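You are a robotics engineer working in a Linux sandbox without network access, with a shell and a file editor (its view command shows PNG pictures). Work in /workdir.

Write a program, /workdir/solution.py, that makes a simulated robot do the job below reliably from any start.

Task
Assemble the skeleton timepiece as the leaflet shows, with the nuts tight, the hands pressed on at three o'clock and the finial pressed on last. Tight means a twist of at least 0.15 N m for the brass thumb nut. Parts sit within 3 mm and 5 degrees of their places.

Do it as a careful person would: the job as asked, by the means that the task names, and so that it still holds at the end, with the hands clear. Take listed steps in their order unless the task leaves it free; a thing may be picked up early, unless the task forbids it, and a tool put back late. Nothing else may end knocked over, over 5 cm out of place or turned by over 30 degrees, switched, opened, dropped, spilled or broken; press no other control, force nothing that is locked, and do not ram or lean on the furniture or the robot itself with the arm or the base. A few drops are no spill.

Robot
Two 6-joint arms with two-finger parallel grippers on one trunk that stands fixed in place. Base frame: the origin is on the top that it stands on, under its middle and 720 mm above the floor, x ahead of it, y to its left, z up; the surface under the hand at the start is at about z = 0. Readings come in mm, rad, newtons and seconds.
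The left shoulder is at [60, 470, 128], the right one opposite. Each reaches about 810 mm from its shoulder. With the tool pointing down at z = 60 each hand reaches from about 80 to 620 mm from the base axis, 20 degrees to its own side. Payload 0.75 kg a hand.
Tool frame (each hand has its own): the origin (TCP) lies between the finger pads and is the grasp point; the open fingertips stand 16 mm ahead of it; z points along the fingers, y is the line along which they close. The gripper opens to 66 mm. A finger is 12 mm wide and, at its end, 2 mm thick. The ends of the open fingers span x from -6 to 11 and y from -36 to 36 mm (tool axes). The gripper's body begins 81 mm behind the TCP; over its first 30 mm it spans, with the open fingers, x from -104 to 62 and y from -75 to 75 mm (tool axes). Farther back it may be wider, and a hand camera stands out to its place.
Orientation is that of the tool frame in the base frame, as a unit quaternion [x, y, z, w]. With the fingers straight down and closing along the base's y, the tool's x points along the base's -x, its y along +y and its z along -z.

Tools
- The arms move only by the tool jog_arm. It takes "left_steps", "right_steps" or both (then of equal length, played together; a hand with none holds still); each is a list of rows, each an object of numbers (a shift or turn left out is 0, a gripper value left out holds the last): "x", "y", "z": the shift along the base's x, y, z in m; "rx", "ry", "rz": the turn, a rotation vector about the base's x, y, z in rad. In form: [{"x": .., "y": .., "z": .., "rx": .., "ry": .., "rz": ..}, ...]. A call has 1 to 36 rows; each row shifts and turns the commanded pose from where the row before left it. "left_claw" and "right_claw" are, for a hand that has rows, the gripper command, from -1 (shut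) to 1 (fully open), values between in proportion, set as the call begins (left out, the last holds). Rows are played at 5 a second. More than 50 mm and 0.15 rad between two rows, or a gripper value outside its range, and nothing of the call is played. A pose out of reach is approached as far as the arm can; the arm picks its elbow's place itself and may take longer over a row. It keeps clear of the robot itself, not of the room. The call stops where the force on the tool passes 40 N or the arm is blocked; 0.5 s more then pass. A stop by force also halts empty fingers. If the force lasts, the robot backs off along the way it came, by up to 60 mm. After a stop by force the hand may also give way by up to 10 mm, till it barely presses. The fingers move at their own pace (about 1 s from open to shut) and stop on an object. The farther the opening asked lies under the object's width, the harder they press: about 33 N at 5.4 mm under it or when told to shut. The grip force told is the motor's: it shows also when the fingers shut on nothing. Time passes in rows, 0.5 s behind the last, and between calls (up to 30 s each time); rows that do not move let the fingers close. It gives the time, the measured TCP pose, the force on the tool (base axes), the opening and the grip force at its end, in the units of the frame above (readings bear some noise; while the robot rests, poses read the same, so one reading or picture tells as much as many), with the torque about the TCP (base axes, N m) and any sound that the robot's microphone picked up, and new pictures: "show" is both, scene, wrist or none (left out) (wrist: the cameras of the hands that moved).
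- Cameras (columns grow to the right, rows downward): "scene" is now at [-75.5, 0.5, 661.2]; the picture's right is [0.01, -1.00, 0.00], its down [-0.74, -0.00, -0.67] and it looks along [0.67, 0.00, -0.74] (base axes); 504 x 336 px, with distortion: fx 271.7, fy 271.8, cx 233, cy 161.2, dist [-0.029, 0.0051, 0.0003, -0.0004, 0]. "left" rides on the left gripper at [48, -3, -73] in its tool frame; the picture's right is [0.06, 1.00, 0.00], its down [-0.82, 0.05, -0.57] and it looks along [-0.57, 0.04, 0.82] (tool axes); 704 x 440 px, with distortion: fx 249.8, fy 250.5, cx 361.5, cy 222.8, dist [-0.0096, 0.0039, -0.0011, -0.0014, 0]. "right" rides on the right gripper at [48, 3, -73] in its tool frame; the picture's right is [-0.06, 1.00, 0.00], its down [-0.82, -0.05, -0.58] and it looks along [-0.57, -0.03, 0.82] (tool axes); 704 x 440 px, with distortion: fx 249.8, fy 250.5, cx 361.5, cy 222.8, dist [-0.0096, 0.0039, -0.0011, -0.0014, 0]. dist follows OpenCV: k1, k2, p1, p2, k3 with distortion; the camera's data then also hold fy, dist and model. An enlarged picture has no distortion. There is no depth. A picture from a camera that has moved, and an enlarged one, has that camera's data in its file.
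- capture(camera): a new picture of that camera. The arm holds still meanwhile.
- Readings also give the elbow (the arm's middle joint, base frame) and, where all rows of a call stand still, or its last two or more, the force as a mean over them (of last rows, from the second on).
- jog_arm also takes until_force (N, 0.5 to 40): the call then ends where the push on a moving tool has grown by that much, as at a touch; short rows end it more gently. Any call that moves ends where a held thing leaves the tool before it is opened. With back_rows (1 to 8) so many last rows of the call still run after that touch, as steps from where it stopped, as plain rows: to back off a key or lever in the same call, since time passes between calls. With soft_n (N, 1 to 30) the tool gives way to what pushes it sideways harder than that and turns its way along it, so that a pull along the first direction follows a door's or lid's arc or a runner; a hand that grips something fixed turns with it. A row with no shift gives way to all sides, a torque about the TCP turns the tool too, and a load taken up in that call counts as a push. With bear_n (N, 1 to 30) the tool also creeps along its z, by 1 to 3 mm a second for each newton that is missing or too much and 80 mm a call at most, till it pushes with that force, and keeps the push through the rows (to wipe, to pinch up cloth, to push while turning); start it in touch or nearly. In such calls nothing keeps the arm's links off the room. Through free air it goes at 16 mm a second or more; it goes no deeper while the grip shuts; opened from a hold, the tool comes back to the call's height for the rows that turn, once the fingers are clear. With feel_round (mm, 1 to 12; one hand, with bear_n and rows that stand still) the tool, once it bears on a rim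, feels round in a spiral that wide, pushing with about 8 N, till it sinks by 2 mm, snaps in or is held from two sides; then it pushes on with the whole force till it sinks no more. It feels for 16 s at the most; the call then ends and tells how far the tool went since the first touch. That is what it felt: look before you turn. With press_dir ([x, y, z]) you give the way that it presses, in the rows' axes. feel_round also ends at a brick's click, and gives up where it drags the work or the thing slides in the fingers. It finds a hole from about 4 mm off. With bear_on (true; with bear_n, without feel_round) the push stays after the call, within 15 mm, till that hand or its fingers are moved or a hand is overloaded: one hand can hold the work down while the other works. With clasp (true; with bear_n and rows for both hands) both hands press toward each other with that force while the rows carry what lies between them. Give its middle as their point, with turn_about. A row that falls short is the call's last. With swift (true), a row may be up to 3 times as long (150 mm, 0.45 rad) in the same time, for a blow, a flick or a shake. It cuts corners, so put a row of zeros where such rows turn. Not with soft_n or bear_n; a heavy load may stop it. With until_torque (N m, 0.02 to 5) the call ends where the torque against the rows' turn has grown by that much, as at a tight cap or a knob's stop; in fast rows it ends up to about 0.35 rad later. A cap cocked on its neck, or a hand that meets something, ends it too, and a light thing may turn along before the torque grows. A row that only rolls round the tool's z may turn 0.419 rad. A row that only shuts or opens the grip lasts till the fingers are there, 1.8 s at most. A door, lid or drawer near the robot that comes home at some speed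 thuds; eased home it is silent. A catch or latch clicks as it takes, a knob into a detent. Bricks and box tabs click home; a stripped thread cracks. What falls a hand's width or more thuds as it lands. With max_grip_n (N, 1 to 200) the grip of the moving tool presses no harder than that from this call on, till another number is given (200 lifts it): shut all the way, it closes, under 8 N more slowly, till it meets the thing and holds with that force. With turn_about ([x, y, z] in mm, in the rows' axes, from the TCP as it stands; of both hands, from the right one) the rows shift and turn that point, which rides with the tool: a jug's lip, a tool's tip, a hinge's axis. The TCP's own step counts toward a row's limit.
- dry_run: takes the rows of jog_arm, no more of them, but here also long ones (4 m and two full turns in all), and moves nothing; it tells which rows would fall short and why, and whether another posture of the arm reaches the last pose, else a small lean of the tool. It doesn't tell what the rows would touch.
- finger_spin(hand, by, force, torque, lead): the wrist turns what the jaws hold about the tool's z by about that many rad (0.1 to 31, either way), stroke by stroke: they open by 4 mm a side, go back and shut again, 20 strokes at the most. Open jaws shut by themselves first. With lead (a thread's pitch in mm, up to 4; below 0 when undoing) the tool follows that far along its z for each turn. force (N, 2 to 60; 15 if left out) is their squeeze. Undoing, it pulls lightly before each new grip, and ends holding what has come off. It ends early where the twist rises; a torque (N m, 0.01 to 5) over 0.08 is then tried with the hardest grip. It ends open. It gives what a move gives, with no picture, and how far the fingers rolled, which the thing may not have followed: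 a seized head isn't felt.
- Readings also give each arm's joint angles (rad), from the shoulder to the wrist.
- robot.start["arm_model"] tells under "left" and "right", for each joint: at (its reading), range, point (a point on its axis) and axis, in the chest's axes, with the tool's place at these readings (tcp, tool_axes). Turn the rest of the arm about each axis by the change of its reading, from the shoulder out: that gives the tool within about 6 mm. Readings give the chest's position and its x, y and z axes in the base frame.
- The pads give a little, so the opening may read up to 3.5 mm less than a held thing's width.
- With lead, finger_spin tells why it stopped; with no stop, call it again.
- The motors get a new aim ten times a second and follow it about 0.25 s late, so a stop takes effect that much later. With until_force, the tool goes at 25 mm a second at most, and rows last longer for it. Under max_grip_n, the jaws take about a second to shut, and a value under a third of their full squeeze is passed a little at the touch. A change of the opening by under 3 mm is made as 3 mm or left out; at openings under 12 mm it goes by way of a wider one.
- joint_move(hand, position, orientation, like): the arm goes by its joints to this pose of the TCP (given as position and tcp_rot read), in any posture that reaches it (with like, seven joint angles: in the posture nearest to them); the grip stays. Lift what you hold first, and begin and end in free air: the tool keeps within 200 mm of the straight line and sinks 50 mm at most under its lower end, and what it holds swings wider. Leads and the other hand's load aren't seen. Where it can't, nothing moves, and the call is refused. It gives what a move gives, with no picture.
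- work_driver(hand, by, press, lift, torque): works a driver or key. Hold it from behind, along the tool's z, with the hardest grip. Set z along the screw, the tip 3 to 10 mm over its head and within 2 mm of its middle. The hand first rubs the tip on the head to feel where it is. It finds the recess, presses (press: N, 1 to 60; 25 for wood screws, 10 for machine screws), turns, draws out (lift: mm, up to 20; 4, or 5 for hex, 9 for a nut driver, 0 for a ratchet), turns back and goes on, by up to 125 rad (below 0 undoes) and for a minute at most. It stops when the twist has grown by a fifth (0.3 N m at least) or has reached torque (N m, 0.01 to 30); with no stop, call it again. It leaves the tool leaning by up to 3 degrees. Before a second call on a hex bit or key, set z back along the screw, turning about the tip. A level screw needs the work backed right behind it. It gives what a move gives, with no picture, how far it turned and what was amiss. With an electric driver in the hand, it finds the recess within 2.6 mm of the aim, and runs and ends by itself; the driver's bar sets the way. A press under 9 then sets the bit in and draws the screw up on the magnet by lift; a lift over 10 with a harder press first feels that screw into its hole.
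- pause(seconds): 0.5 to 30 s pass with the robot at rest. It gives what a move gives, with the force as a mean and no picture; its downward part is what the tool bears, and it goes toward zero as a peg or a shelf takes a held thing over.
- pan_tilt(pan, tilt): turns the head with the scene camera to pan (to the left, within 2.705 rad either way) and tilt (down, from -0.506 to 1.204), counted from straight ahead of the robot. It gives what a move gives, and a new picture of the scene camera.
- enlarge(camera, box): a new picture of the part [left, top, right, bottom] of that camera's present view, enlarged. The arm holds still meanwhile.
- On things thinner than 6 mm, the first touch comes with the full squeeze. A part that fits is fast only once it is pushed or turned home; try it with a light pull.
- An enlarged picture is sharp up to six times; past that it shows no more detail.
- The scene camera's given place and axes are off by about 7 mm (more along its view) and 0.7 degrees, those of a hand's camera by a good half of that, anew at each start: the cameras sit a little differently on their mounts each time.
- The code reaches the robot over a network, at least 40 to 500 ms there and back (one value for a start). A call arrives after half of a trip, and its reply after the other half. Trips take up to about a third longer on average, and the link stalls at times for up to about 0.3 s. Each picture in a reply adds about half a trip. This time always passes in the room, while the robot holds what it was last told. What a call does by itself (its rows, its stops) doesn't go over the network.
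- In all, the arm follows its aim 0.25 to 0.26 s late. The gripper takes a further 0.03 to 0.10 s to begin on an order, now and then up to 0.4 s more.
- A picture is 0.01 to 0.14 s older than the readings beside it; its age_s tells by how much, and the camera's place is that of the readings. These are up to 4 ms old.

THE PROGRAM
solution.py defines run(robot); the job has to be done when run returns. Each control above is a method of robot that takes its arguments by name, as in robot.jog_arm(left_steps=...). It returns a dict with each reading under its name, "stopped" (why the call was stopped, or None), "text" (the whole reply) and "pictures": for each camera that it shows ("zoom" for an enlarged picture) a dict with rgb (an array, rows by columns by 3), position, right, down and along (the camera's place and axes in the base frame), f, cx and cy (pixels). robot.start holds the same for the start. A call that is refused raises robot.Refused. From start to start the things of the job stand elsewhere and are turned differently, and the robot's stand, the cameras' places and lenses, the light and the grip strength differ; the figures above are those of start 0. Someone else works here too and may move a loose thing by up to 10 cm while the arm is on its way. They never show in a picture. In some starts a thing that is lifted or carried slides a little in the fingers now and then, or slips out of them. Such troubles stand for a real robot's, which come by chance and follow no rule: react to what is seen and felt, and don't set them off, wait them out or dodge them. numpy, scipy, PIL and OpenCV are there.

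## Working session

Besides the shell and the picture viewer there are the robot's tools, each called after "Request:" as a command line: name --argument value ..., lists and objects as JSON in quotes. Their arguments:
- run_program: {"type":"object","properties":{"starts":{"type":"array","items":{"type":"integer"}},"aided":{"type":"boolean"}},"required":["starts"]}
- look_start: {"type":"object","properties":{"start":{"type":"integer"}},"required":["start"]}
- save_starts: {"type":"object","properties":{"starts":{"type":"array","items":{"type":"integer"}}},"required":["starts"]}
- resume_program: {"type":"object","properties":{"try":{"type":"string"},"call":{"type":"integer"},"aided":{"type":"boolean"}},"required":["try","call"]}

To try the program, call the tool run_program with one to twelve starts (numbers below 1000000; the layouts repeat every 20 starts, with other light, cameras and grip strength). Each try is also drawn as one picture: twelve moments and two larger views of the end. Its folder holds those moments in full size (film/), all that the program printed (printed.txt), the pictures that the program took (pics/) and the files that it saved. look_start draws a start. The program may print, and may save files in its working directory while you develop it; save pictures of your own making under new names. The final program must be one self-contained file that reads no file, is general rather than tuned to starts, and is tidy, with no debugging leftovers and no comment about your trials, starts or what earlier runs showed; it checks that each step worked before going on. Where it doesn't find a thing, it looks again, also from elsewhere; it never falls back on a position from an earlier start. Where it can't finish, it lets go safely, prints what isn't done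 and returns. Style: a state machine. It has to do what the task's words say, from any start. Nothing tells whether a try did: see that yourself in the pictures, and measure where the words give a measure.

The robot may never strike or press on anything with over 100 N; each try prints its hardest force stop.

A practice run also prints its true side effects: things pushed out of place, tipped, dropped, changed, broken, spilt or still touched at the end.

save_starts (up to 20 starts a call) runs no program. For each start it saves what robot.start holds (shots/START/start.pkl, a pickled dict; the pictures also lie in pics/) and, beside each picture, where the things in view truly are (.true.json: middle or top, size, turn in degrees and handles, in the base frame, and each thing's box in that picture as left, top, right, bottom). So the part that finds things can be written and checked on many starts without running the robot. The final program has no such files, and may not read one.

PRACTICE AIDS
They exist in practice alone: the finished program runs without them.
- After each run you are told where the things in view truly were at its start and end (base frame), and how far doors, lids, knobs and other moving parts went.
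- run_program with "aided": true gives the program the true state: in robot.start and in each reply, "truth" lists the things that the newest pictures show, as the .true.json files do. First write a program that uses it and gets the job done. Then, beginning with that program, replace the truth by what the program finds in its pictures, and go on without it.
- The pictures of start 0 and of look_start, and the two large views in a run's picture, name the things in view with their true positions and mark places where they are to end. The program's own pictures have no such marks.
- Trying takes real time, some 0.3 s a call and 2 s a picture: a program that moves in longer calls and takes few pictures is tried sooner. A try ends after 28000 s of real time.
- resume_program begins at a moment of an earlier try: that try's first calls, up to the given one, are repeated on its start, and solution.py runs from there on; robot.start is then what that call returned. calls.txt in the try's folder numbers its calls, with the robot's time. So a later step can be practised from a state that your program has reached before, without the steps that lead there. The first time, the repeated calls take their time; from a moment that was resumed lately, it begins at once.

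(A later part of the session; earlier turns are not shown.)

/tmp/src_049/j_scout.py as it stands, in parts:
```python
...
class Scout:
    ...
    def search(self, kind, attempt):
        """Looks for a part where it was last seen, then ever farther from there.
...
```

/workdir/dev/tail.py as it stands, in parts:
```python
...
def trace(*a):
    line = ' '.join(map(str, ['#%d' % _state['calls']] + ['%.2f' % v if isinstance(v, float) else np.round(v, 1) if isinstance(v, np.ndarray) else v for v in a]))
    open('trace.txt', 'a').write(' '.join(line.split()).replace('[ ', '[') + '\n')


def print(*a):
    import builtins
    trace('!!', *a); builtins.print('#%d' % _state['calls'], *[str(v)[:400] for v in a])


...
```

View /workdir/view/m.png

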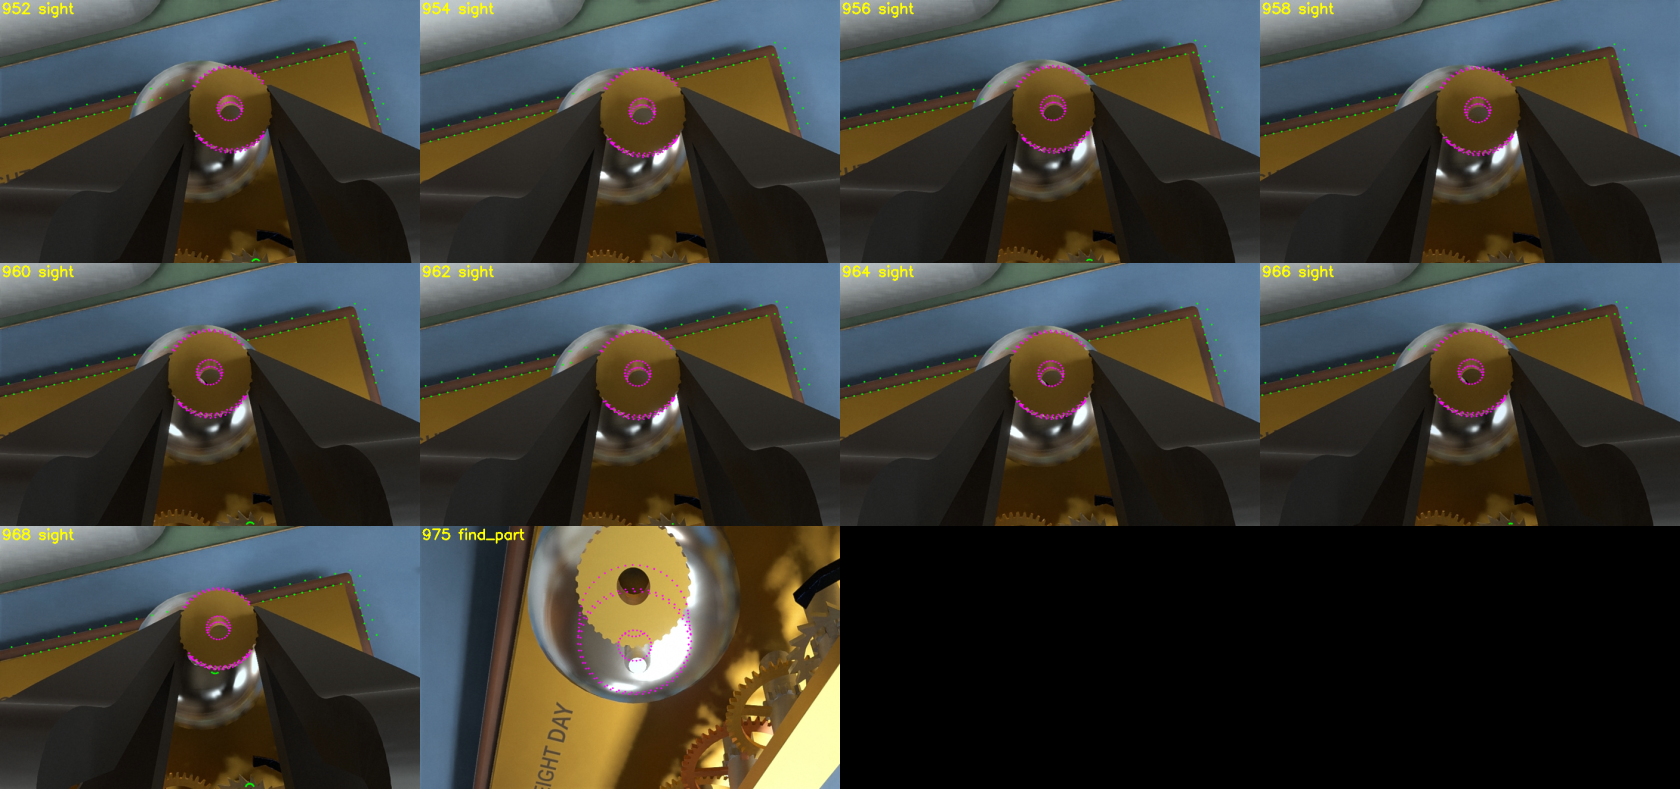

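```bash
cd /workdir; cat src/e_search.py
```

```text
# ----------------------------------------------------------- finding things

def ramp(x, zero, one):
    return np.clip((x - zero) / (one - zero), 0, 1)


def grown(mask, radius):
    return cv2.distanceTransform((mask == 0).astype(np.uint8), cv2.DIST_L2, 5) <= radius


def bulky(mask, density):
    """The parts of a mask that are far larger than any part of the timepiece."""
    return grown(~grown(~mask, 38 * density), 40 * density) & mask


def mat_colour(picture):
    """The colour of the blue mat in a picture, or None if too little of it shows."""
    rgb = picture.rgb[::4, ::4].reshape(-1, 3).astype(float)
    blue = (rgb[:, 2] > 1.2 * rgb[:, 0]) & (rgb[:, 2] > 0.97 * rgb[:, 1]) & (rgb[:, 1] > 55)
    return np.median(rgb[blue], axis=0) if blue.mean() > 0.04 else None


class Plan:
    """A picture laid out on a level round a point, each cell rated as brass, steel, dark or ground.

    The ground is the table and the mat or, given the plate's pose, its sheet. That is of a deep, dull yellow,
    which brass on it may mirror.
    """

    def __init__(self, picture, mat, centre, half, density, plate=None):
        self.picture, self.level, self.density = picture, centre[2], density
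        self.floors = (TABLE, MAT) if plate is None else (PLATE_LEVEL, PLATE_LEVEL)
        self.origin = centre[:2] - half
        x, y = np.meshgrid(*[np.arange(low, high, 1 / density) for low, high in zip(self.origin, centre[:2] + half)])
        self.points = np.dstack([x, y, np.full(x.shape, self.level)]).astype(np.float32)
        uv = picture.project(self.points)
        self.seen = picture.shows(uv, 0)
        blur = max(0.5 * picture.f[0] / (picture.eye[2] - self.level) / density, 0.5)
        rgb = picture.sample(cv2.GaussianBlur(picture.rgb.astype(np.float32), (0, 0), blur), uv)
        r, g, b = np.moveaxis(np.log((rgb + 6) / np.float32(mat + 6)), 2, 0)
        glaring = ramp(rgb[..., :2].min(2), 225, 245) * ramp(rgb[..., :2].min(2) - rgb[..., 2], 30, 60)
        red, yellow = np.maximum(ramp(r - g, 0.06, 0.18), glaring), np.maximum(ramp(r - b, 0.78, 1.05), glaring)
        dark = ramp(r, -0.8, -1.15) * (1 - red * yellow)
        share = np.dstack([red * yellow, red * (1 - yellow) * (1 - dark), dark, (1 - red) * (1 - dark)])
        bare = 0
        if plate is not None:
            sheet = ~grown(~self.covered([Thing(SHEET, plate)], 0), 3 * density)
            bare = ramp(g - b - np.percentile((g - b)[sheet], 75), -0.17, -0.08)
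            share += bare[..., None] * (np.float32([0, 0, 0, 1]) - share)
            self.seen &= sheet
        self.ground = share[..., GROUND] * self.seen
        self.blue = (self.ground > 0.7) & (b - g > -0.25)
        self.worth = share - 0.4 * share[..., GROUND:] - np.float32([0.3, 0.1, 0.3, 0.35])
        self.worth[..., BRASS] += 0.65 * bare
        self.worth *= self.seen[..., None]

    def cells(self, X):
        eye = self.picture.eye
        X = eye + (X - eye) * ((self.level - eye[2]) / np.minimum(X[:, 2:] - eye[2], -20))
        return (X[:, :2] - self.origin) * self.density

    def stamp(self, kind, T):
        """A painting of a part at pose T with ground round it, and the cell where its corner lies.

        The anchor's tube mirrors the mat when it stands upright, so it is left out then.
        """
        eye, border = apply(inv(T), self.picture.eye), int(np.ceil((1.5 + 0.08 * kind.radius) * self.density))
        cells = self.cells(apply(T, kind.corners))
        corner = np.floor(cells.min(0)).astype(int) - border
        image = np.zeros(tuple((np.ceil(cells.max(0)).astype(int) - corner + border + 1)[::-1]) + (4,), np.float32)

        def outline(X):
            return cv2.convexHull(np.round((self.cells(apply(T, X)) - corner) * 8).astype(np.int32))

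        painted = kind.painted[2:] if kind is ANCHOR and T[2, 2] > 0.9 else kind.painted
        for solid, corners in sorted(painted, key=lambda item: -abs(eye[2] - (item[0].z0 + item[0].z1) / 2)):
            outlines = [outline(corners)]
            if solid.bore:
                outlines.append(outline(ring(solid.bore, solid.z1 if eye[2] > solid.z0 else solid.z0, 16)))
            cv2.fillPoly(image, outlines, tuple(np.eye(4)[solid.colour]), shift=3)
            if 0 < solid.bore < 5:
                cv2.fillConvexPoly(image, outlines[1], (0, 0.3, 0.7, 0), shift=3)
        body = image.sum(2)
        image[..., GROUND] = cv2.dilate(body, np.ones((2 * border + 1,) * 2, np.uint8)) - body
        return image, corner

    def match(self, kind, T, reach):
        """Slides a part's painting by up to `reach` mm; gives the area that it explains (mm2) and its pose."""
        stamp, corner = self.stamp(kind, T)
        n = int(np.ceil(reach * self.density))
        shift = np.float32([[1, 0, n - corner[0]], [0, 1, n - corner[1]]])
        window = cv2.warpAffine(self.worth, shift, (stamp.shape[1] + 2 * n, stamp.shape[0] + 2 * n), flags=cv2.INTER_NEAREST)
        _, best, _, place = cv2.minMaxLoc(cv2.matchTemplate(window, stamp, cv2.TM_CCORR))
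        height = self.picture.eye[2]
        nearness = (height - apply(T, kind.centre)[2]) / (height - self.level)
        return best / self.density ** 2, pose(np.r_[(np.array(place) - n) / self.density * nearness, 0]) @ T

    def most(self, kind, T):
        """The area that a part's painting at pose T could explain at best."""
        return (self.stamp(kind, T)[0] @ [0.7, 0.9, 0.7, 0.25]).sum() / self.density ** 2

    def level_at(self, point):
        """The height of what lies round a point: the mat, the table, or something between."""
        near = (np.linalg.norm(self.points[..., :2] - point[:2], axis=2) < 32) & (self.ground > 0.7)
        return np.interp((self.blue[near].sum() + 1) / (near.sum() + 1), (0, 1), self.floors)

    def covered(self, things, margin=4):
        """The cells that these things cover in this view."""
        mask = np.zeros(self.seen.shape, np.uint8)
        for thing in things:
            for corners in thing.kind.lumps:
                cv2.fillConvexPoly(mask, cv2.convexHull(np.round(self.cells(apply(thing.T, corners))).astype(np.int32)), 1)
        return grown(mask, margin * self.density)

    def strange(self):
        """How surely each cell shows something other than ground."""
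        return (ramp(self.ground, 0.7, 0.3) * self.seen).astype(np.float32)

    def small(self):
        """The same, without bulky things and long straight ones."""
        strange, length = self.strange(), int(85 * self.density) | 1
        closed = cv2.morphologyEx(strange, cv2.MORPH_CLOSE, np.ones((3, 3), np.uint8))
        slight = ~bulky((closed > 0.5) | ~self.seen, self.density)
        straight = [cv2.morphologyEx(closed * slight, cv2.MORPH_OPEN, np.ones(shape, np.uint8)) for shape in ((1, length), (length, 1))]
        return np.maximum(strange - cv2.dilate(np.maximum(*straight), np.ones((3, 3), np.uint8)), 0) * slight

    def within(self, reach):
        return np.linalg.norm(self.points - self.picture.eye, axis=2) < reach

    def spots(self, things, reach):
        """Points near the middle of the view where something small and unknown stands out, and how much."""
        small = self.small() * ~self.covered(things)
        fine, broad = (cv2.GaussianBlur(small, (0, 0), width * self.density) for width in (4, 12))
        merit = (fine + 0.5 * broad) * self.within(reach) * (fine > 0.3)
        while merit.max() > 0:
            best = np.unravel_index(merit.argmax(), merit.shape)
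            yield self.points[best].astype(float), float(fine[best])
            cv2.circle(merit, (int(best[1]), int(best[0])), int(24 * self.density), 0, -1)


def postures(kind, tilts):
    """Rotations of a part, spread over these tilts."""
    spins = np.arange(0, 2 * np.pi, np.pi / 4 if np.sin(max(tilts)) > 0.01 else np.pi / 12) if kind.keyed and kind is not DIAL else [0]
    for tilt in tilts:
        if tilt <= np.pi / 2 + 0.01 or not kind.reversible:
            for way in np.linspace(0, 2 * np.pi, max(1, round((32 if len(tilts) == 1 else 16) * np.sin(tilt))), endpoint=False):
                for spin in spins:
                    yield rot(tilt * np.array([np.cos(way), np.sin(way), 0])) @ rot(EZ * spin)


def resting(kind, R, eye, point, level):
    """The pose of a part, turned by R, that touches a level and has its middle on the ray from the eye to a point."""
    height = level - ((kind.corners - kind.centre) @ R[2]).min()
    middle = eye + (point - eye) * (height - eye[2]) / (point[2] - eye[2])
    return pose(middle - R @ kind.centre, R)


def best_matches(plan, kind, point, tilts, reach, count):
    """The poses in which a part, lying about a point, best explains the colours there, each after its merit."""
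    level = plan.level_at(point)

    def attempt(R, near, reach):
        return plan.match(kind, resting(kind, R, plan.picture.eye, near, level), reach)

    matches = []
    for area, T in sorted((attempt(R, point, reach) for R in postures(kind, tilts)), key=lambda match: -match[0]):
        if len(matches) < count and all(angle(T[:3, 2], other[:3, 2]) > 0.6 for _, other in matches):
            matches.append((area, T))
    for step in (0.2, 0.1, 0.05) * (len(tilts) > 1):
        for i, (_, T) in enumerate(matches):
            turns = np.vstack([np.zeros(3), T[:3, :3].T[:2 + kind.keyed], -T[:3, :3].T[:2 + kind.keyed]]) * step
            matches[i] = max((attempt(rot(v) @ T[:3, :3], apply(T, kind.centre), 3) for v in turns), key=lambda match: match[0])
    return matches


def refine(picture, kind, T, screens=(), reach=2.5, tilt=0.08, depth=5, enough=0.0):
    """Fits a part's edges, starting from a pose that may be some mm and degrees off."""
    middle, (x, y, z) = apply(T, kind.centre), T[:3, :3].T
    away = unit(middle - picture.eye)
    axes = [tilt * x, tilt * y] * (tilt > 0.03) + [0.09 * z] * (kind.keyed and kind is not DIAL)
    turns = [np.zeros(3)] + axes + [-v for v in axes]
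    guesses = [moved(T, np.r_[v, d * away], middle) for v in turns for d in (-depth, 0, depth)]
    prior = stiffness([tilt + 0.005, tilt + 0.005, 0.1], 4, T[:3, :3])
    return seek_edges(picture, kind.solids, guesses, kind.centre, prior, reach, screens, enough=enough)


def fit_round(picture, kind, T, screens):
    """The best fit of a part with a pointer or arms, all the way round its bore."""
    scale, prior = picture.scale(T[:3, 3]), stiffness([0.02, 0.02, 0.1], 1, T[:3, :3])

    def merit(guess):
        outline = Outline(picture, kind.solids, guess, screens)
        return outline.best_shift(0, int(np.clip(round(0.35 * scale), 1, 4)))[1] * (len(outline.uv) + 10)

    guesses = sorted((T @ turn(EZ * yaw) for yaw in np.arange(0, 2 * np.pi, 0.025)), key=merit)[-12:]
    fits = [fit_edges([picture], kind.solids, guess, kind.centre, prior, (2 + 0.5 * scale, 3, 2, 2), screens) for guess in guesses]
    return max(fits, key=lambda fit: (fit.support - 0.3) * fit.count)


def turn_pointed(picture, kind, fit, screens):
    """A poor fit of a part with a pointer or arms is tried again all the way round."""
    if kind not in POINTED or fit.support > 0.8 * kind.plainness:
        return fit
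    other = fit_round(picture, kind, fit.T, screens)
    better = other.support > fit.support + 0.05 and other.support * other.count > 1.08 * fit.support * fit.count
    return other if better else fit


def which_hand(picture, T, screens):
    """Which of the two clock hands it is whose hub stands at pose T."""
    return max(HANDS, key=lambda kind: fit_round(picture, kind, T, screens).support)


def paleness(picture, kind, T, screens):
    """How much of a clock hand's blade is in sight at pose T but not dark, as where an outline has settled on its shadow."""
    if kind not in HANDS:
        return 0
    X = np.array([[x, y, 1.0] for x in np.arange(7.5, 27, 0.5) for y in np.arange(-2, 2.1, 0.5)])
    X = apply(T, X[kind.solids[0].distance(X) < -0.3] + 0.5 * EZ)
    uv, screened = picture.project(X), np.any([hidden(solids, where, X, picture.eye, 0.8) for solids, where in screens], axis=0)
    return np.mean(ramp(picture.sample(picture.rgb[..., 0], uv[None]).astype(float), 60, 120) * (picture.shows(uv) & ~screened))


def turn_dial(picture, kind, T, nearly_right=False):
    """A dial's pose turned so that its x points at the red numeral, if that shows. Other parts are left as they are.

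    Where the pose is known to be nearly right, the hour marks alone are enough.
    """
    if kind is not DIAL:
        return T
    X = np.stack([ring(r, DIAL.height, 720) for r in np.arange(14, 25.1, 0.5)])
    uv = picture.project(apply(T, X))
    rgb, seen = picture.sample(picture.rgb.astype(np.float32), uv) + 10, picture.shows(uv)
    red, light = np.log(rgb[..., 0] / rgb[..., 1]), rgb[..., 0] / np.median(rgb[..., 0])
    ink = ramp(red - np.median(red), 0.2, 0.45) * seen * (light > 0.45)
    toward = np.tensordot(ink, unit(X[..., :2]), 2)
    if np.linalg.norm(toward) < max(36, 0.7 * ink.sum()) and not nearly_right:
        return T
    strokes = cv2.morphologyEx(np.tile(light[-6:], 3), cv2.MORPH_BLACKHAT, np.ones((1, 15), np.uint8))[:, 720:1440]
    strokes = cv2.GaussianBlur(np.tile((strokes * seen[-6:]).mean(0), 3)[None].astype(np.float32), (0, 0), 1.5)[0, 720:1440]
    near = np.arange(-40, 41) if nearly_right else int(round(np.degrees(heading(toward)) * 2)) + np.arange(-14, 15)
    ticks = [60 * hour for hour in range(12) if hour % 3]
    return T @ turn(EZ * rad(near[strokes[(near[:, None] + ticks) % 720].sum(1).argmax()] / 2))


class Guess:
    """A part that may lie in a picture, with how well its edges and its colours agree."""

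    def __init__(self, plan, kind, T, screens, tilt):
        fit = refine(plan.picture, kind, T, screens, tilt=tilt)
        for wider in (0.25, 0.15) * (tilt > 0):
            if 0.4 < fit.support / kind.plainness < 0.8:
                fit = max(fit, refine(plan.picture, kind, fit.T, screens, tilt=wider), key=lambda fit: fit.support)
        if kind in HANDS and fit.support > 0.5:
            fit = turn_pointed(plan.picture, kind, fit, screens)
        self.kind, self.T = kind, turn_dial(plan.picture, kind, fit.T)
        area = plan.match(kind, fit.T, 1)[0]
        lowest, (low, high) = apply(fit.T, kind.corners)[:, 2].min(), plan.floors
        likeness = np.sqrt(ramp(area / plan.most(kind, fit.T) / kind.vividness, 0.4, 0.9))
        unmistakable = ramp(fit.support / kind.plainness, 0.6, 0.9) * (kind.radius > 26)
        plausible = max(likeness, unmistakable) * (low - 9 < lowest < high + 12)
        self.trust = fit.support / kind.plainness * plausible * (1 if tilt == 0 and fit.T[2, 2] > 0 else 0.85)
        self.merit = self.trust ** 6 * area
        if kind.radius < 20 or abs(fit.T[2, 2]) > 0.998:
            level = high if lowest + plan.level_at(fit.pivot) > low + high else low
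            self.T = resting(kind, self.T[:3, :3], plan.picture.eye, fit.pivot, level)


class Sighting:
    """A close picture of a point where a part may lie: on the bench or, given its pose, on the plate."""

    def __init__(self, picture, mat, point, plate=None):
        self.picture, self.mat, self.point, self.plate = picture, mat, point, plate

    def lay_out(self, others):
        """The picture's plan, and the other things that may hide some of it."""
        plan = Plan(self.picture, self.mat, self.point, 75, 1.25, self.plate)
        others = others if self.plate is None else [Thing(POSTS, self.plate)] + others[1:]
        others = [thing for thing in others if np.linalg.norm(thing.middle - self.point) < 70 + thing.kind.radius]
        plan.worth[plan.covered(others, 0)] *= 0.2
        return plan, [(thing.kind.solids, thing.T) for thing in others]

    def weigh(self, guess, others):
        """How far this picture bears out a guess made from another."""
        plan, screens = self.lay_out(others)
        return Guess(plan, guess.kind, refine(self.picture, guess.kind, guess.T, screens, 7, 0.06).T, screens, 0.05).trust

    def identify(self, kinds, others, tipped):
        """The best guess at which of these kinds of part it is, standing flat or (if `tipped`) lying anyhow."""
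        plan, screens = self.lay_out(others)
        matches = []
        for kind in kinds:
            reach = min(30, 10 + kind.radius)
            ways = [([0], 1, 0)] + [([np.pi], 1, 0)] * (kind is NUT or tipped and kind is not BELL and not kind.reversible)
            if kind is BELL:
                ways.append((rad([0, 20]), 1, 0.08))
            elif tipped:
                ways += [([0], 1, 0.25), (rad([90]), 1, 0.08), (rad(np.arange(20, 161, 20)), 3, 0.08)]
            for tilts, count, leeway in ways:
                for area, T in best_matches(plan, kind, self.point, tilts, reach, count):
                    likeness = area / plan.most(kind, T) / kind.vividness
                    if likeness > 0.5:
                        matches.append((min(likeness, 1.2) * np.sqrt(area), kind, T, leeway))
        matches.sort(key=lambda match: -match[0])
        guesses = [Guess(plan, kind, T, screens, leeway) for _, kind, T, leeway in matches[:12 if tipped else 7]]
        best = max(guesses, key=lambda guess: guess.merit, default=None)
        return best and max((guess for guess in guesses if guess.kind is best.kind), key=lambda guess: guess.trust)


def seek_bridge(picture, mat, near, reach, others):
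    """Looks for the bridge in a wide picture; gives its fit or None."""
    plan, T = Plan(picture, mat, near[:3, 3], reach + 140, 0.4), near
    plan.worth[plan.covered(others)] = 0
    for reach, turns in (reach, np.arange(-1.56, 1.57, 0.06)), (8, np.arange(-0.04, 0.05, 0.01)):
        area, T = max((plan.match(BRIDGE, T @ turn(EZ * a), reach) for a in turns), key=lambda match: match[0])
    if area < 2000:
        return None
    return fit_edges([picture], BRIDGE.solids, T, BRIDGE.centre, stiffness(0.02, 8), (5, 4, 3, 2, 2))


def turn_bridge(picture, T):
    """The bridge's pose, the way round in which a close picture shows its middle hole."""
    def hole(T):
        centres = np.array([[x, y, 0] for x in np.arange(-4, 4.1) for y in np.arange(-8, 8.1)]) + BRIDGE_MIDDLE.mouth
        inner, outer = (picture.sample(picture.tone, picture.project(apply(T, centres[:, None] + ring(r, BRIDGE.height, 12)))) for r in (2, 4.3))
        return np.sort(np.linalg.norm(inner - outer, axis=2), axis=1)[:, 3].max()

    return max(T, T @ turn(EZ * np.pi), key=hole)
```

```bash
cd /workdir; cat src/g_plate.py; cat dev/lg.py; cat dev/v2.py; awk '/^#8[0-9][0-9]/' runs/046_start118/trace.txt | cut -c1-150 | sed -n '12,50p'
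```

```text
# ------------------------------------------------- the plate and calibration

LEVEL = stiffness([0.006, 0.006, 0.02], [4, 4, 0.9])


def seek_plate(picture, mat, shape, near, reach):
    """Looks for the plate in a wide picture, within reach of a pose; gives its fit or None."""
    plan, T = Plan(picture, mat, near[:3, 3], reach + 190, 0.35), near
    for reach, step in (reach, 0.12), (20, 0.03):
        area, T = max((plan.match(PLATE, T @ turn(EZ * k * step), reach) for k in range(-4, 5)), key=lambda m: m[0])
    if area < 9000:
        return None
    scale = picture.scale(T[:3, 3])
    reaches = np.round(np.array([12, 12, 9, 6, 4, 3]) * scale) + 1
    fit = fit_edges([picture], PLATE_BODY[:1], T, np.zeros(3), stiffness(0.05, 15), reaches)
    guesses = [fit.T @ pose(shift) for shift in np.vstack([np.zeros(3), 5 * np.eye(3), -5 * np.eye(3)])]
    fit = max((fit_edges([picture], shape, T, np.zeros(3), stiffness(0.05, 10), (6, 5, 4, 3, 3, 2)) for T in guesses),
              key=lambda fit: fit.support)
    return fit if fit.support > 0.6 else None


def fit_level(picture, shape, rough):
    """Fits the plate in a close picture from a calibrated arm, which knows how high and how level it lies."""
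    T = pose(picture.on_level(picture.project(rough[:3, 3]), PLATE_LEVEL)[0], rot(EZ * heading(rough[:3, 0])))
    guesses = [pose(unit(T[:3, 3] - picture.eye) * depth) @ T for depth in np.arange(-6, 7, 3)]
    return seek_edges(picture, shape, guesses, np.zeros(3), LEVEL, 6, (), len(guesses), T)


class Tracker:
    """Follows the plate, with what is mounted on it, through one arm's pictures taken near one post."""

    def __init__(self, arm, shape, T, tip):
        self.arm, self.shape, self.T, self.tip = arm, shape, T, tip
        self.doubt, self.tool = np.linalg.inv(LEVEL), None

    def update(self, picture, screens):
        tool = self.arm.tool()
        gone = 0 if self.tool is None else np.linalg.norm((tool - self.tool)[:3, 3]) + 60 * np.linalg.norm(rotvec(tool @ inv(self.tool)))
        doubt = self.doubt + np.linalg.inv(stiffness(0.004, 0.5 + 0.025 * gone))
        reach = min(3 * np.sqrt(doubt.diagonal()[3:].max()), 12)
        away = unit(apply(self.T, self.tip) - picture.eye)
        guesses = [pose(away * depth) @ self.T for depth in (np.arange(-6, 7, 3) if reach > 6 else [0])]
        fit = seek_edges(picture, self.shape, guesses, self.tip, np.linalg.inv(doubt), reach, screens, len(guesses), self.T)
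        trace('plate', fit.support, fit.count, apply(fit.T, self.tip) - apply(self.T, self.tip), np.degrees(rotvec(fit.T))) if fit.support < 0.6 or np.abs(apply(fit.T, self.tip) - apply(self.T, self.tip)).max() > 0.8 else 0; mark((PLATE, fit.T))  #dev
        if fit.support > 0.42:
            self.T, self.tool, self.doubt = fit.T, tool, np.linalg.inv(np.linalg.inv(doubt) + fit.information / 3)
        return fit.support > 0.42


class Calibration:
    """Learns the arms' errors and the plate's place from views of the plate (a Kalman filter)."""

    def __init__(self, arms):
        self.arms = arms
        self.x = np.zeros(3 + 12 * len(arms))
        self.P = np.diag(np.r_[500, 500, 1, np.tile([0.03, 0.02, 0.02, 0.05, 0.03, 0.05] + [0.007] * 3 + [1.2] * 3, len(arms))] ** 2)

    @staticmethod
    def plate_at(x):
        return pose([x[0], x[1], PLATE_LEVEL], rot(EZ * x[2]))

    def share(self, arm):
        first = 3 + 12 * self.arms.index(arm)
        return slice(first, first + 12)

    def learn(self, arm, fit):
        """Takes in a fit of the plate in the arm's latest picture; gives the plate's pose."""
        seen, pivot, own = inv(arm.camera()) @ fit.T, apply(inv(fit.T), fit.pivot), self.share(arm)

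        def misfit(x):
            T, plate = arm.camera(x[own]) @ seen, self.plate_at(x)
            return np.r_[rotvec(T[:3, :3] @ plate[:3, :3].T), apply(T, pivot) - apply(plate, pivot)]

        x = self.x
        for _ in range(4):
            r = misfit(x)
            H = np.stack([(misfit(x + 1e-5 * e) - r) / 1e-5 for e in np.eye(len(x))], 1)
            jitter = H[:, own][:, :6] * [0.002, 0.002, 0.002, 0.004, 0.003, 0.008]
            noise = 2 * np.linalg.inv(fit.information + stiffness(1, 300)) + jitter @ jitter.T
            gain = self.P @ H.T @ np.linalg.inv(H @ self.P @ H.T + noise)
            x = self.x - gain @ (r + H @ (self.x - x))
        self.x, self.P = x, self.P - gain @ H @ self.P
        for each in self.arms:
            each.errors = x[self.share(each)]
        return self.plate_at(x)


import sys; sys.path.insert(0,'/workdir/dev')
import os; os.environ["OPENBLAS_NUM_THREADS"]="1"
from sol import *
import pickle,time,glob
np.set_printoptions(suppress=True,linewidth=170,precision=2)
def load(run):
    L=[]
    for n in sorted(glob.glob(f'/workdir/runs/{run}/log*.pkl')):
        f=open(n,'rb')
        while f.peek(1): L+=pickle.load(f)
    return L
def calls(run): return pickle.load(open(f'/workdir/runs/{run}/calls.pkl','rb'))
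def pic(e):
    d=dict(e['data']); d['rgb']=cv2.imdecode(d['rgb'],1); p=Picture(d,e['camera']); p.blocked=cv2.imdecode(e['blocked'],0); return p
def draw(p,items=(),screens=(),text=''):
    im=p.rgb[:,:,::-1].copy()
    for k,(solids,T) in enumerate(items):
        for u in Outline(p,solids,T,screens).uv: cv2.circle(im,tuple(np.round(u*4).astype(int)),4,[(255,0,255),(0,255,0),(0,0,255)][k%3],-1,cv2.LINE_AA,2)
    cv2.putText(im,text,(3,22),0,.8,(0,255,255),2); return im
def sheet(ims,cols,w=400,name='m'):
    ims=[cv2.resize(i,(w,int(w*ims[0].shape[0]/ims[0].shape[1])),interpolation=cv2.INTER_AREA) for i in ims]
    while len(ims)%cols: ims.append(ims[0]*0)
    cv2.imwrite(f'/workdir/view/{name}.png',np.vstack([np.hstack(ims[i:i+cols]) for i in range(0,len(ims),cols)]))

def plate_true(s):
    s%=20
    return pose([368 if s==18 else 418,-50 if s in(4,11) else 50 if s in(12,15) else 0,36])
"""v2.py RUN first last [cols width]: logged pictures between two call numbers, with their marks"""
from lg import *
B={k.name:k for k in KINDS+[BRIDGE,PLATE]}
L=load(sys.argv[1]); a,b=int(sys.argv[2]),int(sys.argv[3]); ims=[]
for e in L:
    if a<=e['call']<=b:
        M=e.get('marks',[]); p=pic(e); im=p.rgb[:,:,::-1].copy()
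        if max(im.shape)<900: im=cv2.resize(im,None,fx=1,fy=1)
        for k,(n,T) in enumerate(M):
            for u in Outline(p,B[n].solids,T,[(B[m].solids,U) for m,U in M if m!=n]).uv: cv2.circle(im,tuple(np.round(u*4).astype(int)),4,[(255,0,255),(0,255,0),(0,0,255)][k%3],-1,cv2.LINE_AA,2)
        cv2.putText(im,'%d %s'%(e['call'],e['tag']),(3,22),0,.8,(0,255,255),2); ims.append(im)
cols=int(sys.argv[4]) if len(sys.argv)>4 else 3
sheet(ims,cols,int(sys.argv[5]) if len(sys.argv)>5 else 1900//cols)
#818 plate 0.85 185 [0.7 -0.1 1. ] [0.4 -0.6 0.5]
#818 offset [-1. 0.5 6.8] tilt [-0.5 0.8 0.1] [12. 15.4 2. ]
#820 offset [0.2 -6.2 10.7] tilt [0. 0.7 0. ] [6.1 7.7 -0.9]
#822 offset [0.1 -4.6 10.8] tilt [-0.5 0.4 0. ] [5.7 6.3 1.6]
#824 offset [-3.1 -3.7 9.8] tilt [0.3 -0.5 0.1] [-2.4 -3.4 1.7]
#826 offset [-0.5 -4.6 9.9] tilt [-0.5 0.2 0.1] [3.4 4.1 0.9]
#828 offset [-1.6 -3.6 8. ] tilt [-0.6 0.1 -0.3] [2.6 3.1 2.9]
#830 held 0.79 pad [-0.4 -0. 0.6] turn [-0.2 -1.4 -0. ] opening 20.50
#830 offset [-3.6 -4.8 -8.7] tilt [2.3 -0.4 -0.3] [-2.6 -2.6 2.3]
#830 blocked; bias [0. 0. 0.]
#832 offset [-3.4 -4.6 2.8] tilt [1.5 -1.2 -0.3] [1.1 0.1 -4.3]
#834 offset [-0.1 3. 4.2] tilt [-1.3 -0.1 0.4] [8.3 8.1 1.7]
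#836 offset [-1.1 0.3 3.4] tilt [-0.3 0.6 0.2] [0.2 -1.3 0.7]
#838 offset [0.4 0.5 3. ] tilt [-0.6 0.9 0.1] [7.9 10.2 2.5]
#840 offset [-1.6 -2.3 -9.2] tilt [1.3 1.4 0. ] [-10.2 -11.3 -2.5]
#844 strokes right 0.00 26
#847 find 0.28 [417.4 -48.4 102.7] [7. -0.7 6.7] 0.09
#847 !! step 14, screw: it is not where it was
#861 plate 0.73 32 [2.9 0.7 2.4] [0. 0.4 0.5]
#861 check 0.12 [0.7 -0.8 12.8] [0.1 -0.1 -0. ] []
#864 plate 0.81 25 [2.4 -0. -0.7] [-0.1 0.6 0.4]
#864 check 0.15 [-0.5 0.8 12.1] [0. -0. -0.] []
#864 !! step 14, check: the part is not seen on its post
```

```bash
cd /workdir/dev; cat > /tmp/nuts.py <<'EOF'
import glob,re,numpy as np
rows=[]
for f in sorted(glob.glob('/workdir/runs/04[5-9]_start*/trace.txt')):
    L=open(f).read().splitlines()
    for i,l in enumerate(L):
        m=re.search(r'== brass thumb nut (\w+) final cost ([\d.]+) pitch (-?\d+) h ([\d.]+) from \[(.*?)\] (\d+) to \[(.*?)\]',l)
        if not m: continue
        seg=[]
        for k in L[i+1:]:
            if '==' in k or ' strokes ' in k or '!! step' in k: break
            seg.append(k)
        o=[np.array([float(x) for x in re.search(r'offset \[(.*?)\]',k2).group(1).split()]) for k2 in seg if ' offset ' in k2]
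        if not o: continue
        to=[float(x) for x in m.group(7).split()]
        s=int(f.split('start')[1].split('/')[0])%20
        bell=to[0]>(380 if s==18 else 430)
        rows.append((bell,int(m.group(3)),f.split('/')[-2][:3]+'_'+f.split('/')[-2][9:],m.group(1)[0],float(m.group(2)),int(m.group(6)),sum('blocked' in k2 for k2 in seg),sum('stir' in k2 for k2 in seg),o[-1],k[:50] if '!!' in k else ''))
for bell in (True,False):
    print('bell',bell)
    for p in sorted({r[1] for r in rows if r[0]==bell}):
        R=[r for r in rows if r[0]==bell and r[1]==p]
        print(' pitch',p,'n',len(R),'blocked',[r[6] for r in R] if len(R)<30 else np.bincount([r[6] for r in R]),'stir',sum(r[7] for r in R),'astray %.1f max %.1f'%(np.mean([np.hypot(*r[8][:2]) for r in R]),max(np.hypot(*r[8][:2]) for r in R)),'z',np.round(np.percentile([r[8][2] for r in R],[0,50,100]),1), [(r[2],r[4],r[5]) for r in R] if len(R)<5 else '')
print([(r[2],r[9]) for r in rows if r[9]])
print(sorted(round(r[8][2],1) for r in rows)[:8],sorted(round(r[8][2],1) for r in rows)[-8:])
EOF
python /tmp/nuts.py; grep "== brass thumb" ../runs/049_start170/trace.txt ../runs/046_start118/trace.txt | cut -c1-170
```

```text
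bell True
 pitch -40 n 8 blocked [1, 1, 1, 1, 8, 3, 1, 1] stir 13 astray 1.6 max 5.4 z [-7.  -5.   8.3] 
 pitch -20 n 1 blocked [1] stir 0 astray 0.4 max 0.4 z [-5.1 -5.1 -5.1] [('047_135', 7.75, 59)]
 pitch 0 n 8 blocked [1, 1, 1, 1, 2, 2, 1, 1] stir 7 astray 1.4 max 2.8 z [-9.2 -5.2 -2.9] 
 pitch 10 n 22 blocked [1, 1, 1, 1, 1, 1, 1, 1, 1, 1, 1, 1, 1, 1, 1, 1, 1, 1, 1, 1, 1, 1] stir 5 astray 1.2 max 2.4 z [-6.  -5.1 -2.5] 
 pitch 20 n 1 blocked [1] stir 0 astray 0.8 max 0.8 z [-5.4 -5.4 -5.4] [('045_55', 6.23, 60)]
 pitch 50 n 2 blocked [1, 2] stir 2 astray 1.8 max 2.2 z [-5.3 -4.4 -3.5] [('047_132', 14.44, 91), ('048_150', 14.2, 90)]
bell False
 pitch -30 n 1 blocked [1] stir 0 astray 0.6 max 0.6 z [-5.8 -5.8 -5.8] [('049_161', 9.74, 0)]
 pitch -20 n 7 blocked [1, 1, 1, 1, 1, 1, 1] stir 0 astray 0.5 max 0.9 z [-5.7 -5.5 -3.6] 
 pitch 0 n 43 blocked [ 0 39  2  0  0  1  0  0  1] stir 32 astray 1.4 max 3.1 z [-6.2 -5.2  2.7] 
 pitch 10 n 4 blocked [1, 1, 1, 1] stir 2 astray 2.2 max 2.7 z [-6.1 -5.8 -5.3] [('045_55', 2.12, 0), ('047_132', 2.14, 0), ('047_135', 2.13, 0), ('049_172', 2.14, 0)]
 pitch 20 n 3 blocked [4, 2, 1] stir 7 astray 2.6 max 2.7 z [-5.3 -5.3 -5.1] [('045_54', 4.16, 0), ('046_107', 4.55, 0), ('048_154', 4.16, 0)]
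 pitch 30 n 21 blocked [1, 1, 1, 1, 1, 1, 1, 1, 2, 1, 1, 1, 1, 3, 1, 1, 1, 1, 1, 1, 1] stir 4 astray 1.6 max 2.7 z [-5.3 -4.9 -3.2] 
 pitch 40 n 2 blocked [1, 2] stir 1 astray 1.2 max 1.4 z [-5.  -4.4 -3.8] [('046_109', 11.34, 0), ('048_143', 11.32, 0)]
[('045_73', '#892 !! step 13, insert: the part did not go on it'), ('047_132', '#933 !! step 14, insert: the part did not go on it'), ('048_150', '#994 !! step 14, insert: the part has slid too far')]
[np.float64(-9.2), np.float64(-7.0), np.float64(-6.2), np.float64(-6.1), np.float64(-6.0), np.float64(-5.9), np.float64(-5.8), np.float64(-5.7)] [np.float64(-3.5), np.float64(-3.5), np.float64(-3.2), np.float64(-2.9), np.float64(-2.5), np.float64(2.7), np.float64(3.4), np.float64(8.3)]
../runs/049_start170/trace.txt:#622 == brass thumb nut left final cost 7.15 pitch -20 h 7.33 from [245.6 -154.7 16.5] 0 to [401.8 119.5 89. ] 0
../runs/049_start170/trace.txt:#749 == brass thumb nut right final cost 1.56 pitch 0 h 7.33 from [330.8 -258.3 16.5] 0 to [402.8 -104.5 89. ] 0
../runs/049_start170/trace.txt:#901 == brass thumb nut right relay cost 9.48 pitch -130 h 5.00 from [338. -416.1 6.5] 180 to [297.5 -294. 21.5] 90
../runs/049_start170/trace.txt:#929 == brass thumb nut right final cost 11.78 pitch -40 h 7.33 from [301.6 -299.5 21.5] 90 to [462.5 -48.3 89. ] 0
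../runs/049_start170/trace.txt:#1133 == brass thumb nut right final cost 61.02 pitch 60 h 12.00 from [290.7 -56. 11.5] 65 to [463.2 -47.2 89. ] 0
../runs/049_start170/trace.txt:#1360 == brass thumb nut left final cost 69.45 pitch -60 h 13.91 from [290.9 -55.9 11.4] 64 to [463.2 -47.2 89. ] 0
../runs/049_start170/trace.txt:#1442 == brass thumb nut left final cost 51.95 pitch -30 h 10.90 from [291. -61.4 21.5] 65 to [463.2 -47.2 89. ] 0
../runs/046_start118/trace.txt:#518 == brass thumb nut left final cost 7.16 pitch 30 h 9.67 from [177.5 -183.8 16.5] 0 to [348.8 119.7 89. ] 0
../runs/046_start118/trace.txt:#644 == brass thumb nut right final cost 1.54 pitch 0 h 7.33 from [282.8 -258.7 16.5] 0 to [350.9 -104.2 89. ] 0
../runs/046_start118/trace.txt:#802 == brass thumb nut right final cost 1.95 pitch 0 h 7.33 from [284.9 -301. 16.5] 0 to [410.4 -47.7 89. ] 0
../runs/046_start118/trace.txt:#1022 == brass thumb nut left final cost 8.13 pitch -30 h 7.33 from [223.1 -63.8 21.6] 68 to [400. -48.8 89. ] 0
../runs/046_start118/trace.txt:#1094 == brass thumb nut right final cost 7.73 pitch -30 h 7.33 from [222.8 73.9 21.6] 69 to [400. -48.8 89. ] 0
../runs/046_start118/trace.txt:#1254 == brass thumb nut right final cost 10.13 pitch 40 h 7.33 from [223. -63.9 21.6] 68 to [400. -48.8 89. ] 0
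../runs/046_start118/trace.txt:#1330 == brass thumb nut left final cost 19.80 pitch 40 h 12.00 from [238.2 73.6 21.6] 68 to [400. -48.8 89. ] 0
```

```bash
cd /workdir; sed -n '/^def seek_edges/,/^def [a-z]*_[a-z]*(/p' src/c_picture.py | head -50; grep -n "^def \|^class " src/c_picture.py; awk '/^#3[5-9][0-9]|^#4[0-5][0-9]/' runs/049_start176/trace.txt | cut -c1-160 | head -50; cd dev; python v2.py 049_start176 375 410 5 380
```

```text
def seek_edges(picture, solids, guesses, centre, prior, reach, screens=(), keep=3, expected=None, enough=0.7):
    """Slides each guessed pose across the view by up to `reach` mm, and refines the best few.

    A fit with less than `enough` support is tried again a little nearer and farther.
    """
    scale = picture.scale(apply(guesses[0], centre))
    step = int(np.clip(round(0.35 * scale), 1, 4))
    ranked = []
    for T in guesses:
        shift, merit = Outline(picture, solids, T, screens).best_shift(reach * scale, step)
        point = apply(T, centre)
        ray = picture.rays(picture.project(point) + shift)[0]
        ranked.append((merit, pose(picture.eye + ray * np.linalg.norm(point - picture.eye) - point) @ T))
    ranked.sort(key=lambda item: -item[0])
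    reaches = (2 + 1.5 * step, 2 + step, 3, 2, 2)
    fits = [fit_edges([picture], solids, T, centre, prior, reaches, screens, expected) for _, T in ranked[:keep]]
    best = max(fits, key=lambda fit: fit.support)
    if best.support >= enough:
        return best
    guesses = [pose((best.pivot - picture.eye) * share) @ best.T for share in (-0.036, -0.024, -0.012, 0.012, 0.024, 0.036)]
    other = seek_edges(picture, solids, guesses, centre, prior, 1.5, screens, 3, expected, 0)
    return other if other.support > best.support + 0.05 else best


3:class Picture:
97:class Outline:
138:class Fit:
145:def stiffness(turns, shifts, axes=np.eye(3)):
151:def fit_edges(pictures, solids, T, centre, prior, reaches, screens=(), expected=None):
174:def seek_edges(picture, solids, guesses, centre, prior, reach, screens=(), keep=3, expected=None, enough=0.7):
#350 held 0.56 pad [0.1 0. -0.6] turn [-0.2 -3.2 -0.3] opening 10.20
#350 offset [1. 0.8 4.1] tilt [1.2 -1.4 0.5] [4.9 -12.6 -1.3]
#352 held 0.58 pad [1.2 -0. -3.2] turn [-0. -3.3 -0.1] opening 10.10
#352 offset [-3.4 1.2 -1.8] tilt [2.8 -4.8 0.6] [2.4 -3.9 2.9]
#352 stir
#354 held 0.55 pad [0. -0.1 0.2] turn [0.1 1.3 0.2] opening 10.10
#354 offset [0.1 1.9 -7. ] tilt [1.8 -4.3 0.9] [0.9 -1.3 2. ]
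#356 held 0.67 pad [-1. 0.2 3.4] turn [0.1 -5.4 -0. ] opening 9.90
#356 offset [5.4 -0.8 -23.9] tilt [2.6 -2.6 0.2] [1.8 -5.8 12.2]
#358 offset [5.7 -1.3 -23.9] tilt [2.8 -2.4 0.2] [-2.6 7.8 11.1]
#358 hang 16.07 rub
#361 held 0.70 pad [0.2 -0. -0.3] turn [-0. -1.4 -0.1] opening 9.90
#361 offset [10.7 -1.1 -23.1] tilt [0.5 0.9 0.4] [5.8 -10.3 9.1]
#361 hang 16.91 rub
#364 held 0.69 pad [0. -0.1 0.1] turn [-0. 0.2 -0. ] opening 9.90
#364 offset [14.4 4.8 -34.3] tilt [-0. 0.7 1.4] [10.7 -16.7 -1.4]
#364 hang 5.69 rub
#367 offset [14.6 4.3 -34.3] tilt [0.2 1.4 1.2] [12. -18.9 -1.5]
#367 hang 5.74 rub
#370 offset [14.3 4.5 -34. ] tilt [0. 1. 1.1] [13.3 -20.7 -4. ]
#370 hang 5.96 rub
#373 offset [14.6 4.9 -33.9] tilt [-0.7 1.1 1.2] [11. -15.1 -3. ]
#377 check 0.21 [0.3 2. 14.7] [0.2 0. -0. ] []
#380 plate 0.78 311 [1.1 -0.1 2. ] [-0.1 -0.1 -0.1]
#380 check 0.42 [-4.2 -6.5 6.7] [0.9 0.1 -0.2] []
#383 plate 0.71 333 [0.4 -1.5 -0.6] [0.1 -0.3 0.2]
#383 check 0.11 [-0. 0.9 -1.7] [0. 0.1 -0. ] []
#387 find 0.65 [409.9 -46.9 35.1] [9.5 0.8 -8.3] 0.58
#389 find 0.64 [409.6 -46.2 35.3] [-0.3 0.8 0.2] 0.34
#391 reach 11.93 0.60 [0.4 0.3 1. ] 0.12
#393 reach 2 0.60 [0.3 -1.1 2.1] 6.22
#394 reach 2 0.60 [0.3 -1.1 2.1] 6.99
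#395 reach 2 0 [0.4 -1. 2.1] 7.41
#397 reach 0 0.60 [1.5 -0.6 3.7] 11.74
#397 !! step 5, regrip: the fingers were stopped on their way down
#403 plate 0.78 315 [-0.7 0.9 0.6] [-0.1 -0.1 -0.1]
#403 check 0.19 [-1.8 0.8 15.4] [0.1 -0. -0. ] []
#406 plate 0.72 333 [0.2 -1.7 -0.1] [0.1 -0.3 0.2]
#406 check 0.12 [0.6 1.5 -2. ] [-0.2 0.1 0. ] []
#406 !! step 5, check: the part is not seen on its post
#412 sight_plate 0.75 [0.3 0.1 0.3]
#416 sight_plate 0.79 [-0.6 0.3 -0.3]
#421 !! aim lost [-0. 0. -0.1 0. 0. -0. ]
#431 == escape wheel right final cost 2.71 pitch 10 h 40.25 from [411.2 -47.2 58. ] 0 to [393.8 -51.2 36. ] 0
#434 find 0.73 [411. -48.1 36.8] [-0.3 -0.9 0.8] 0.19
#436 find 0.75 [410.9 -47.5 36.8] [-0. 0.6 -0. ] 0.12
#438 reach 12.69 0.60 [-0.6 -0.2 2.7] 3.14
#440 reach 2 0.60 [-1.6 -0. 1.5] -0.80
#441 reach 2 0.60 [-0.1 -1. 1.5] 0.42
#443 reach 0 0.60 [-0.8 -0.3 1.1] 0.24
```

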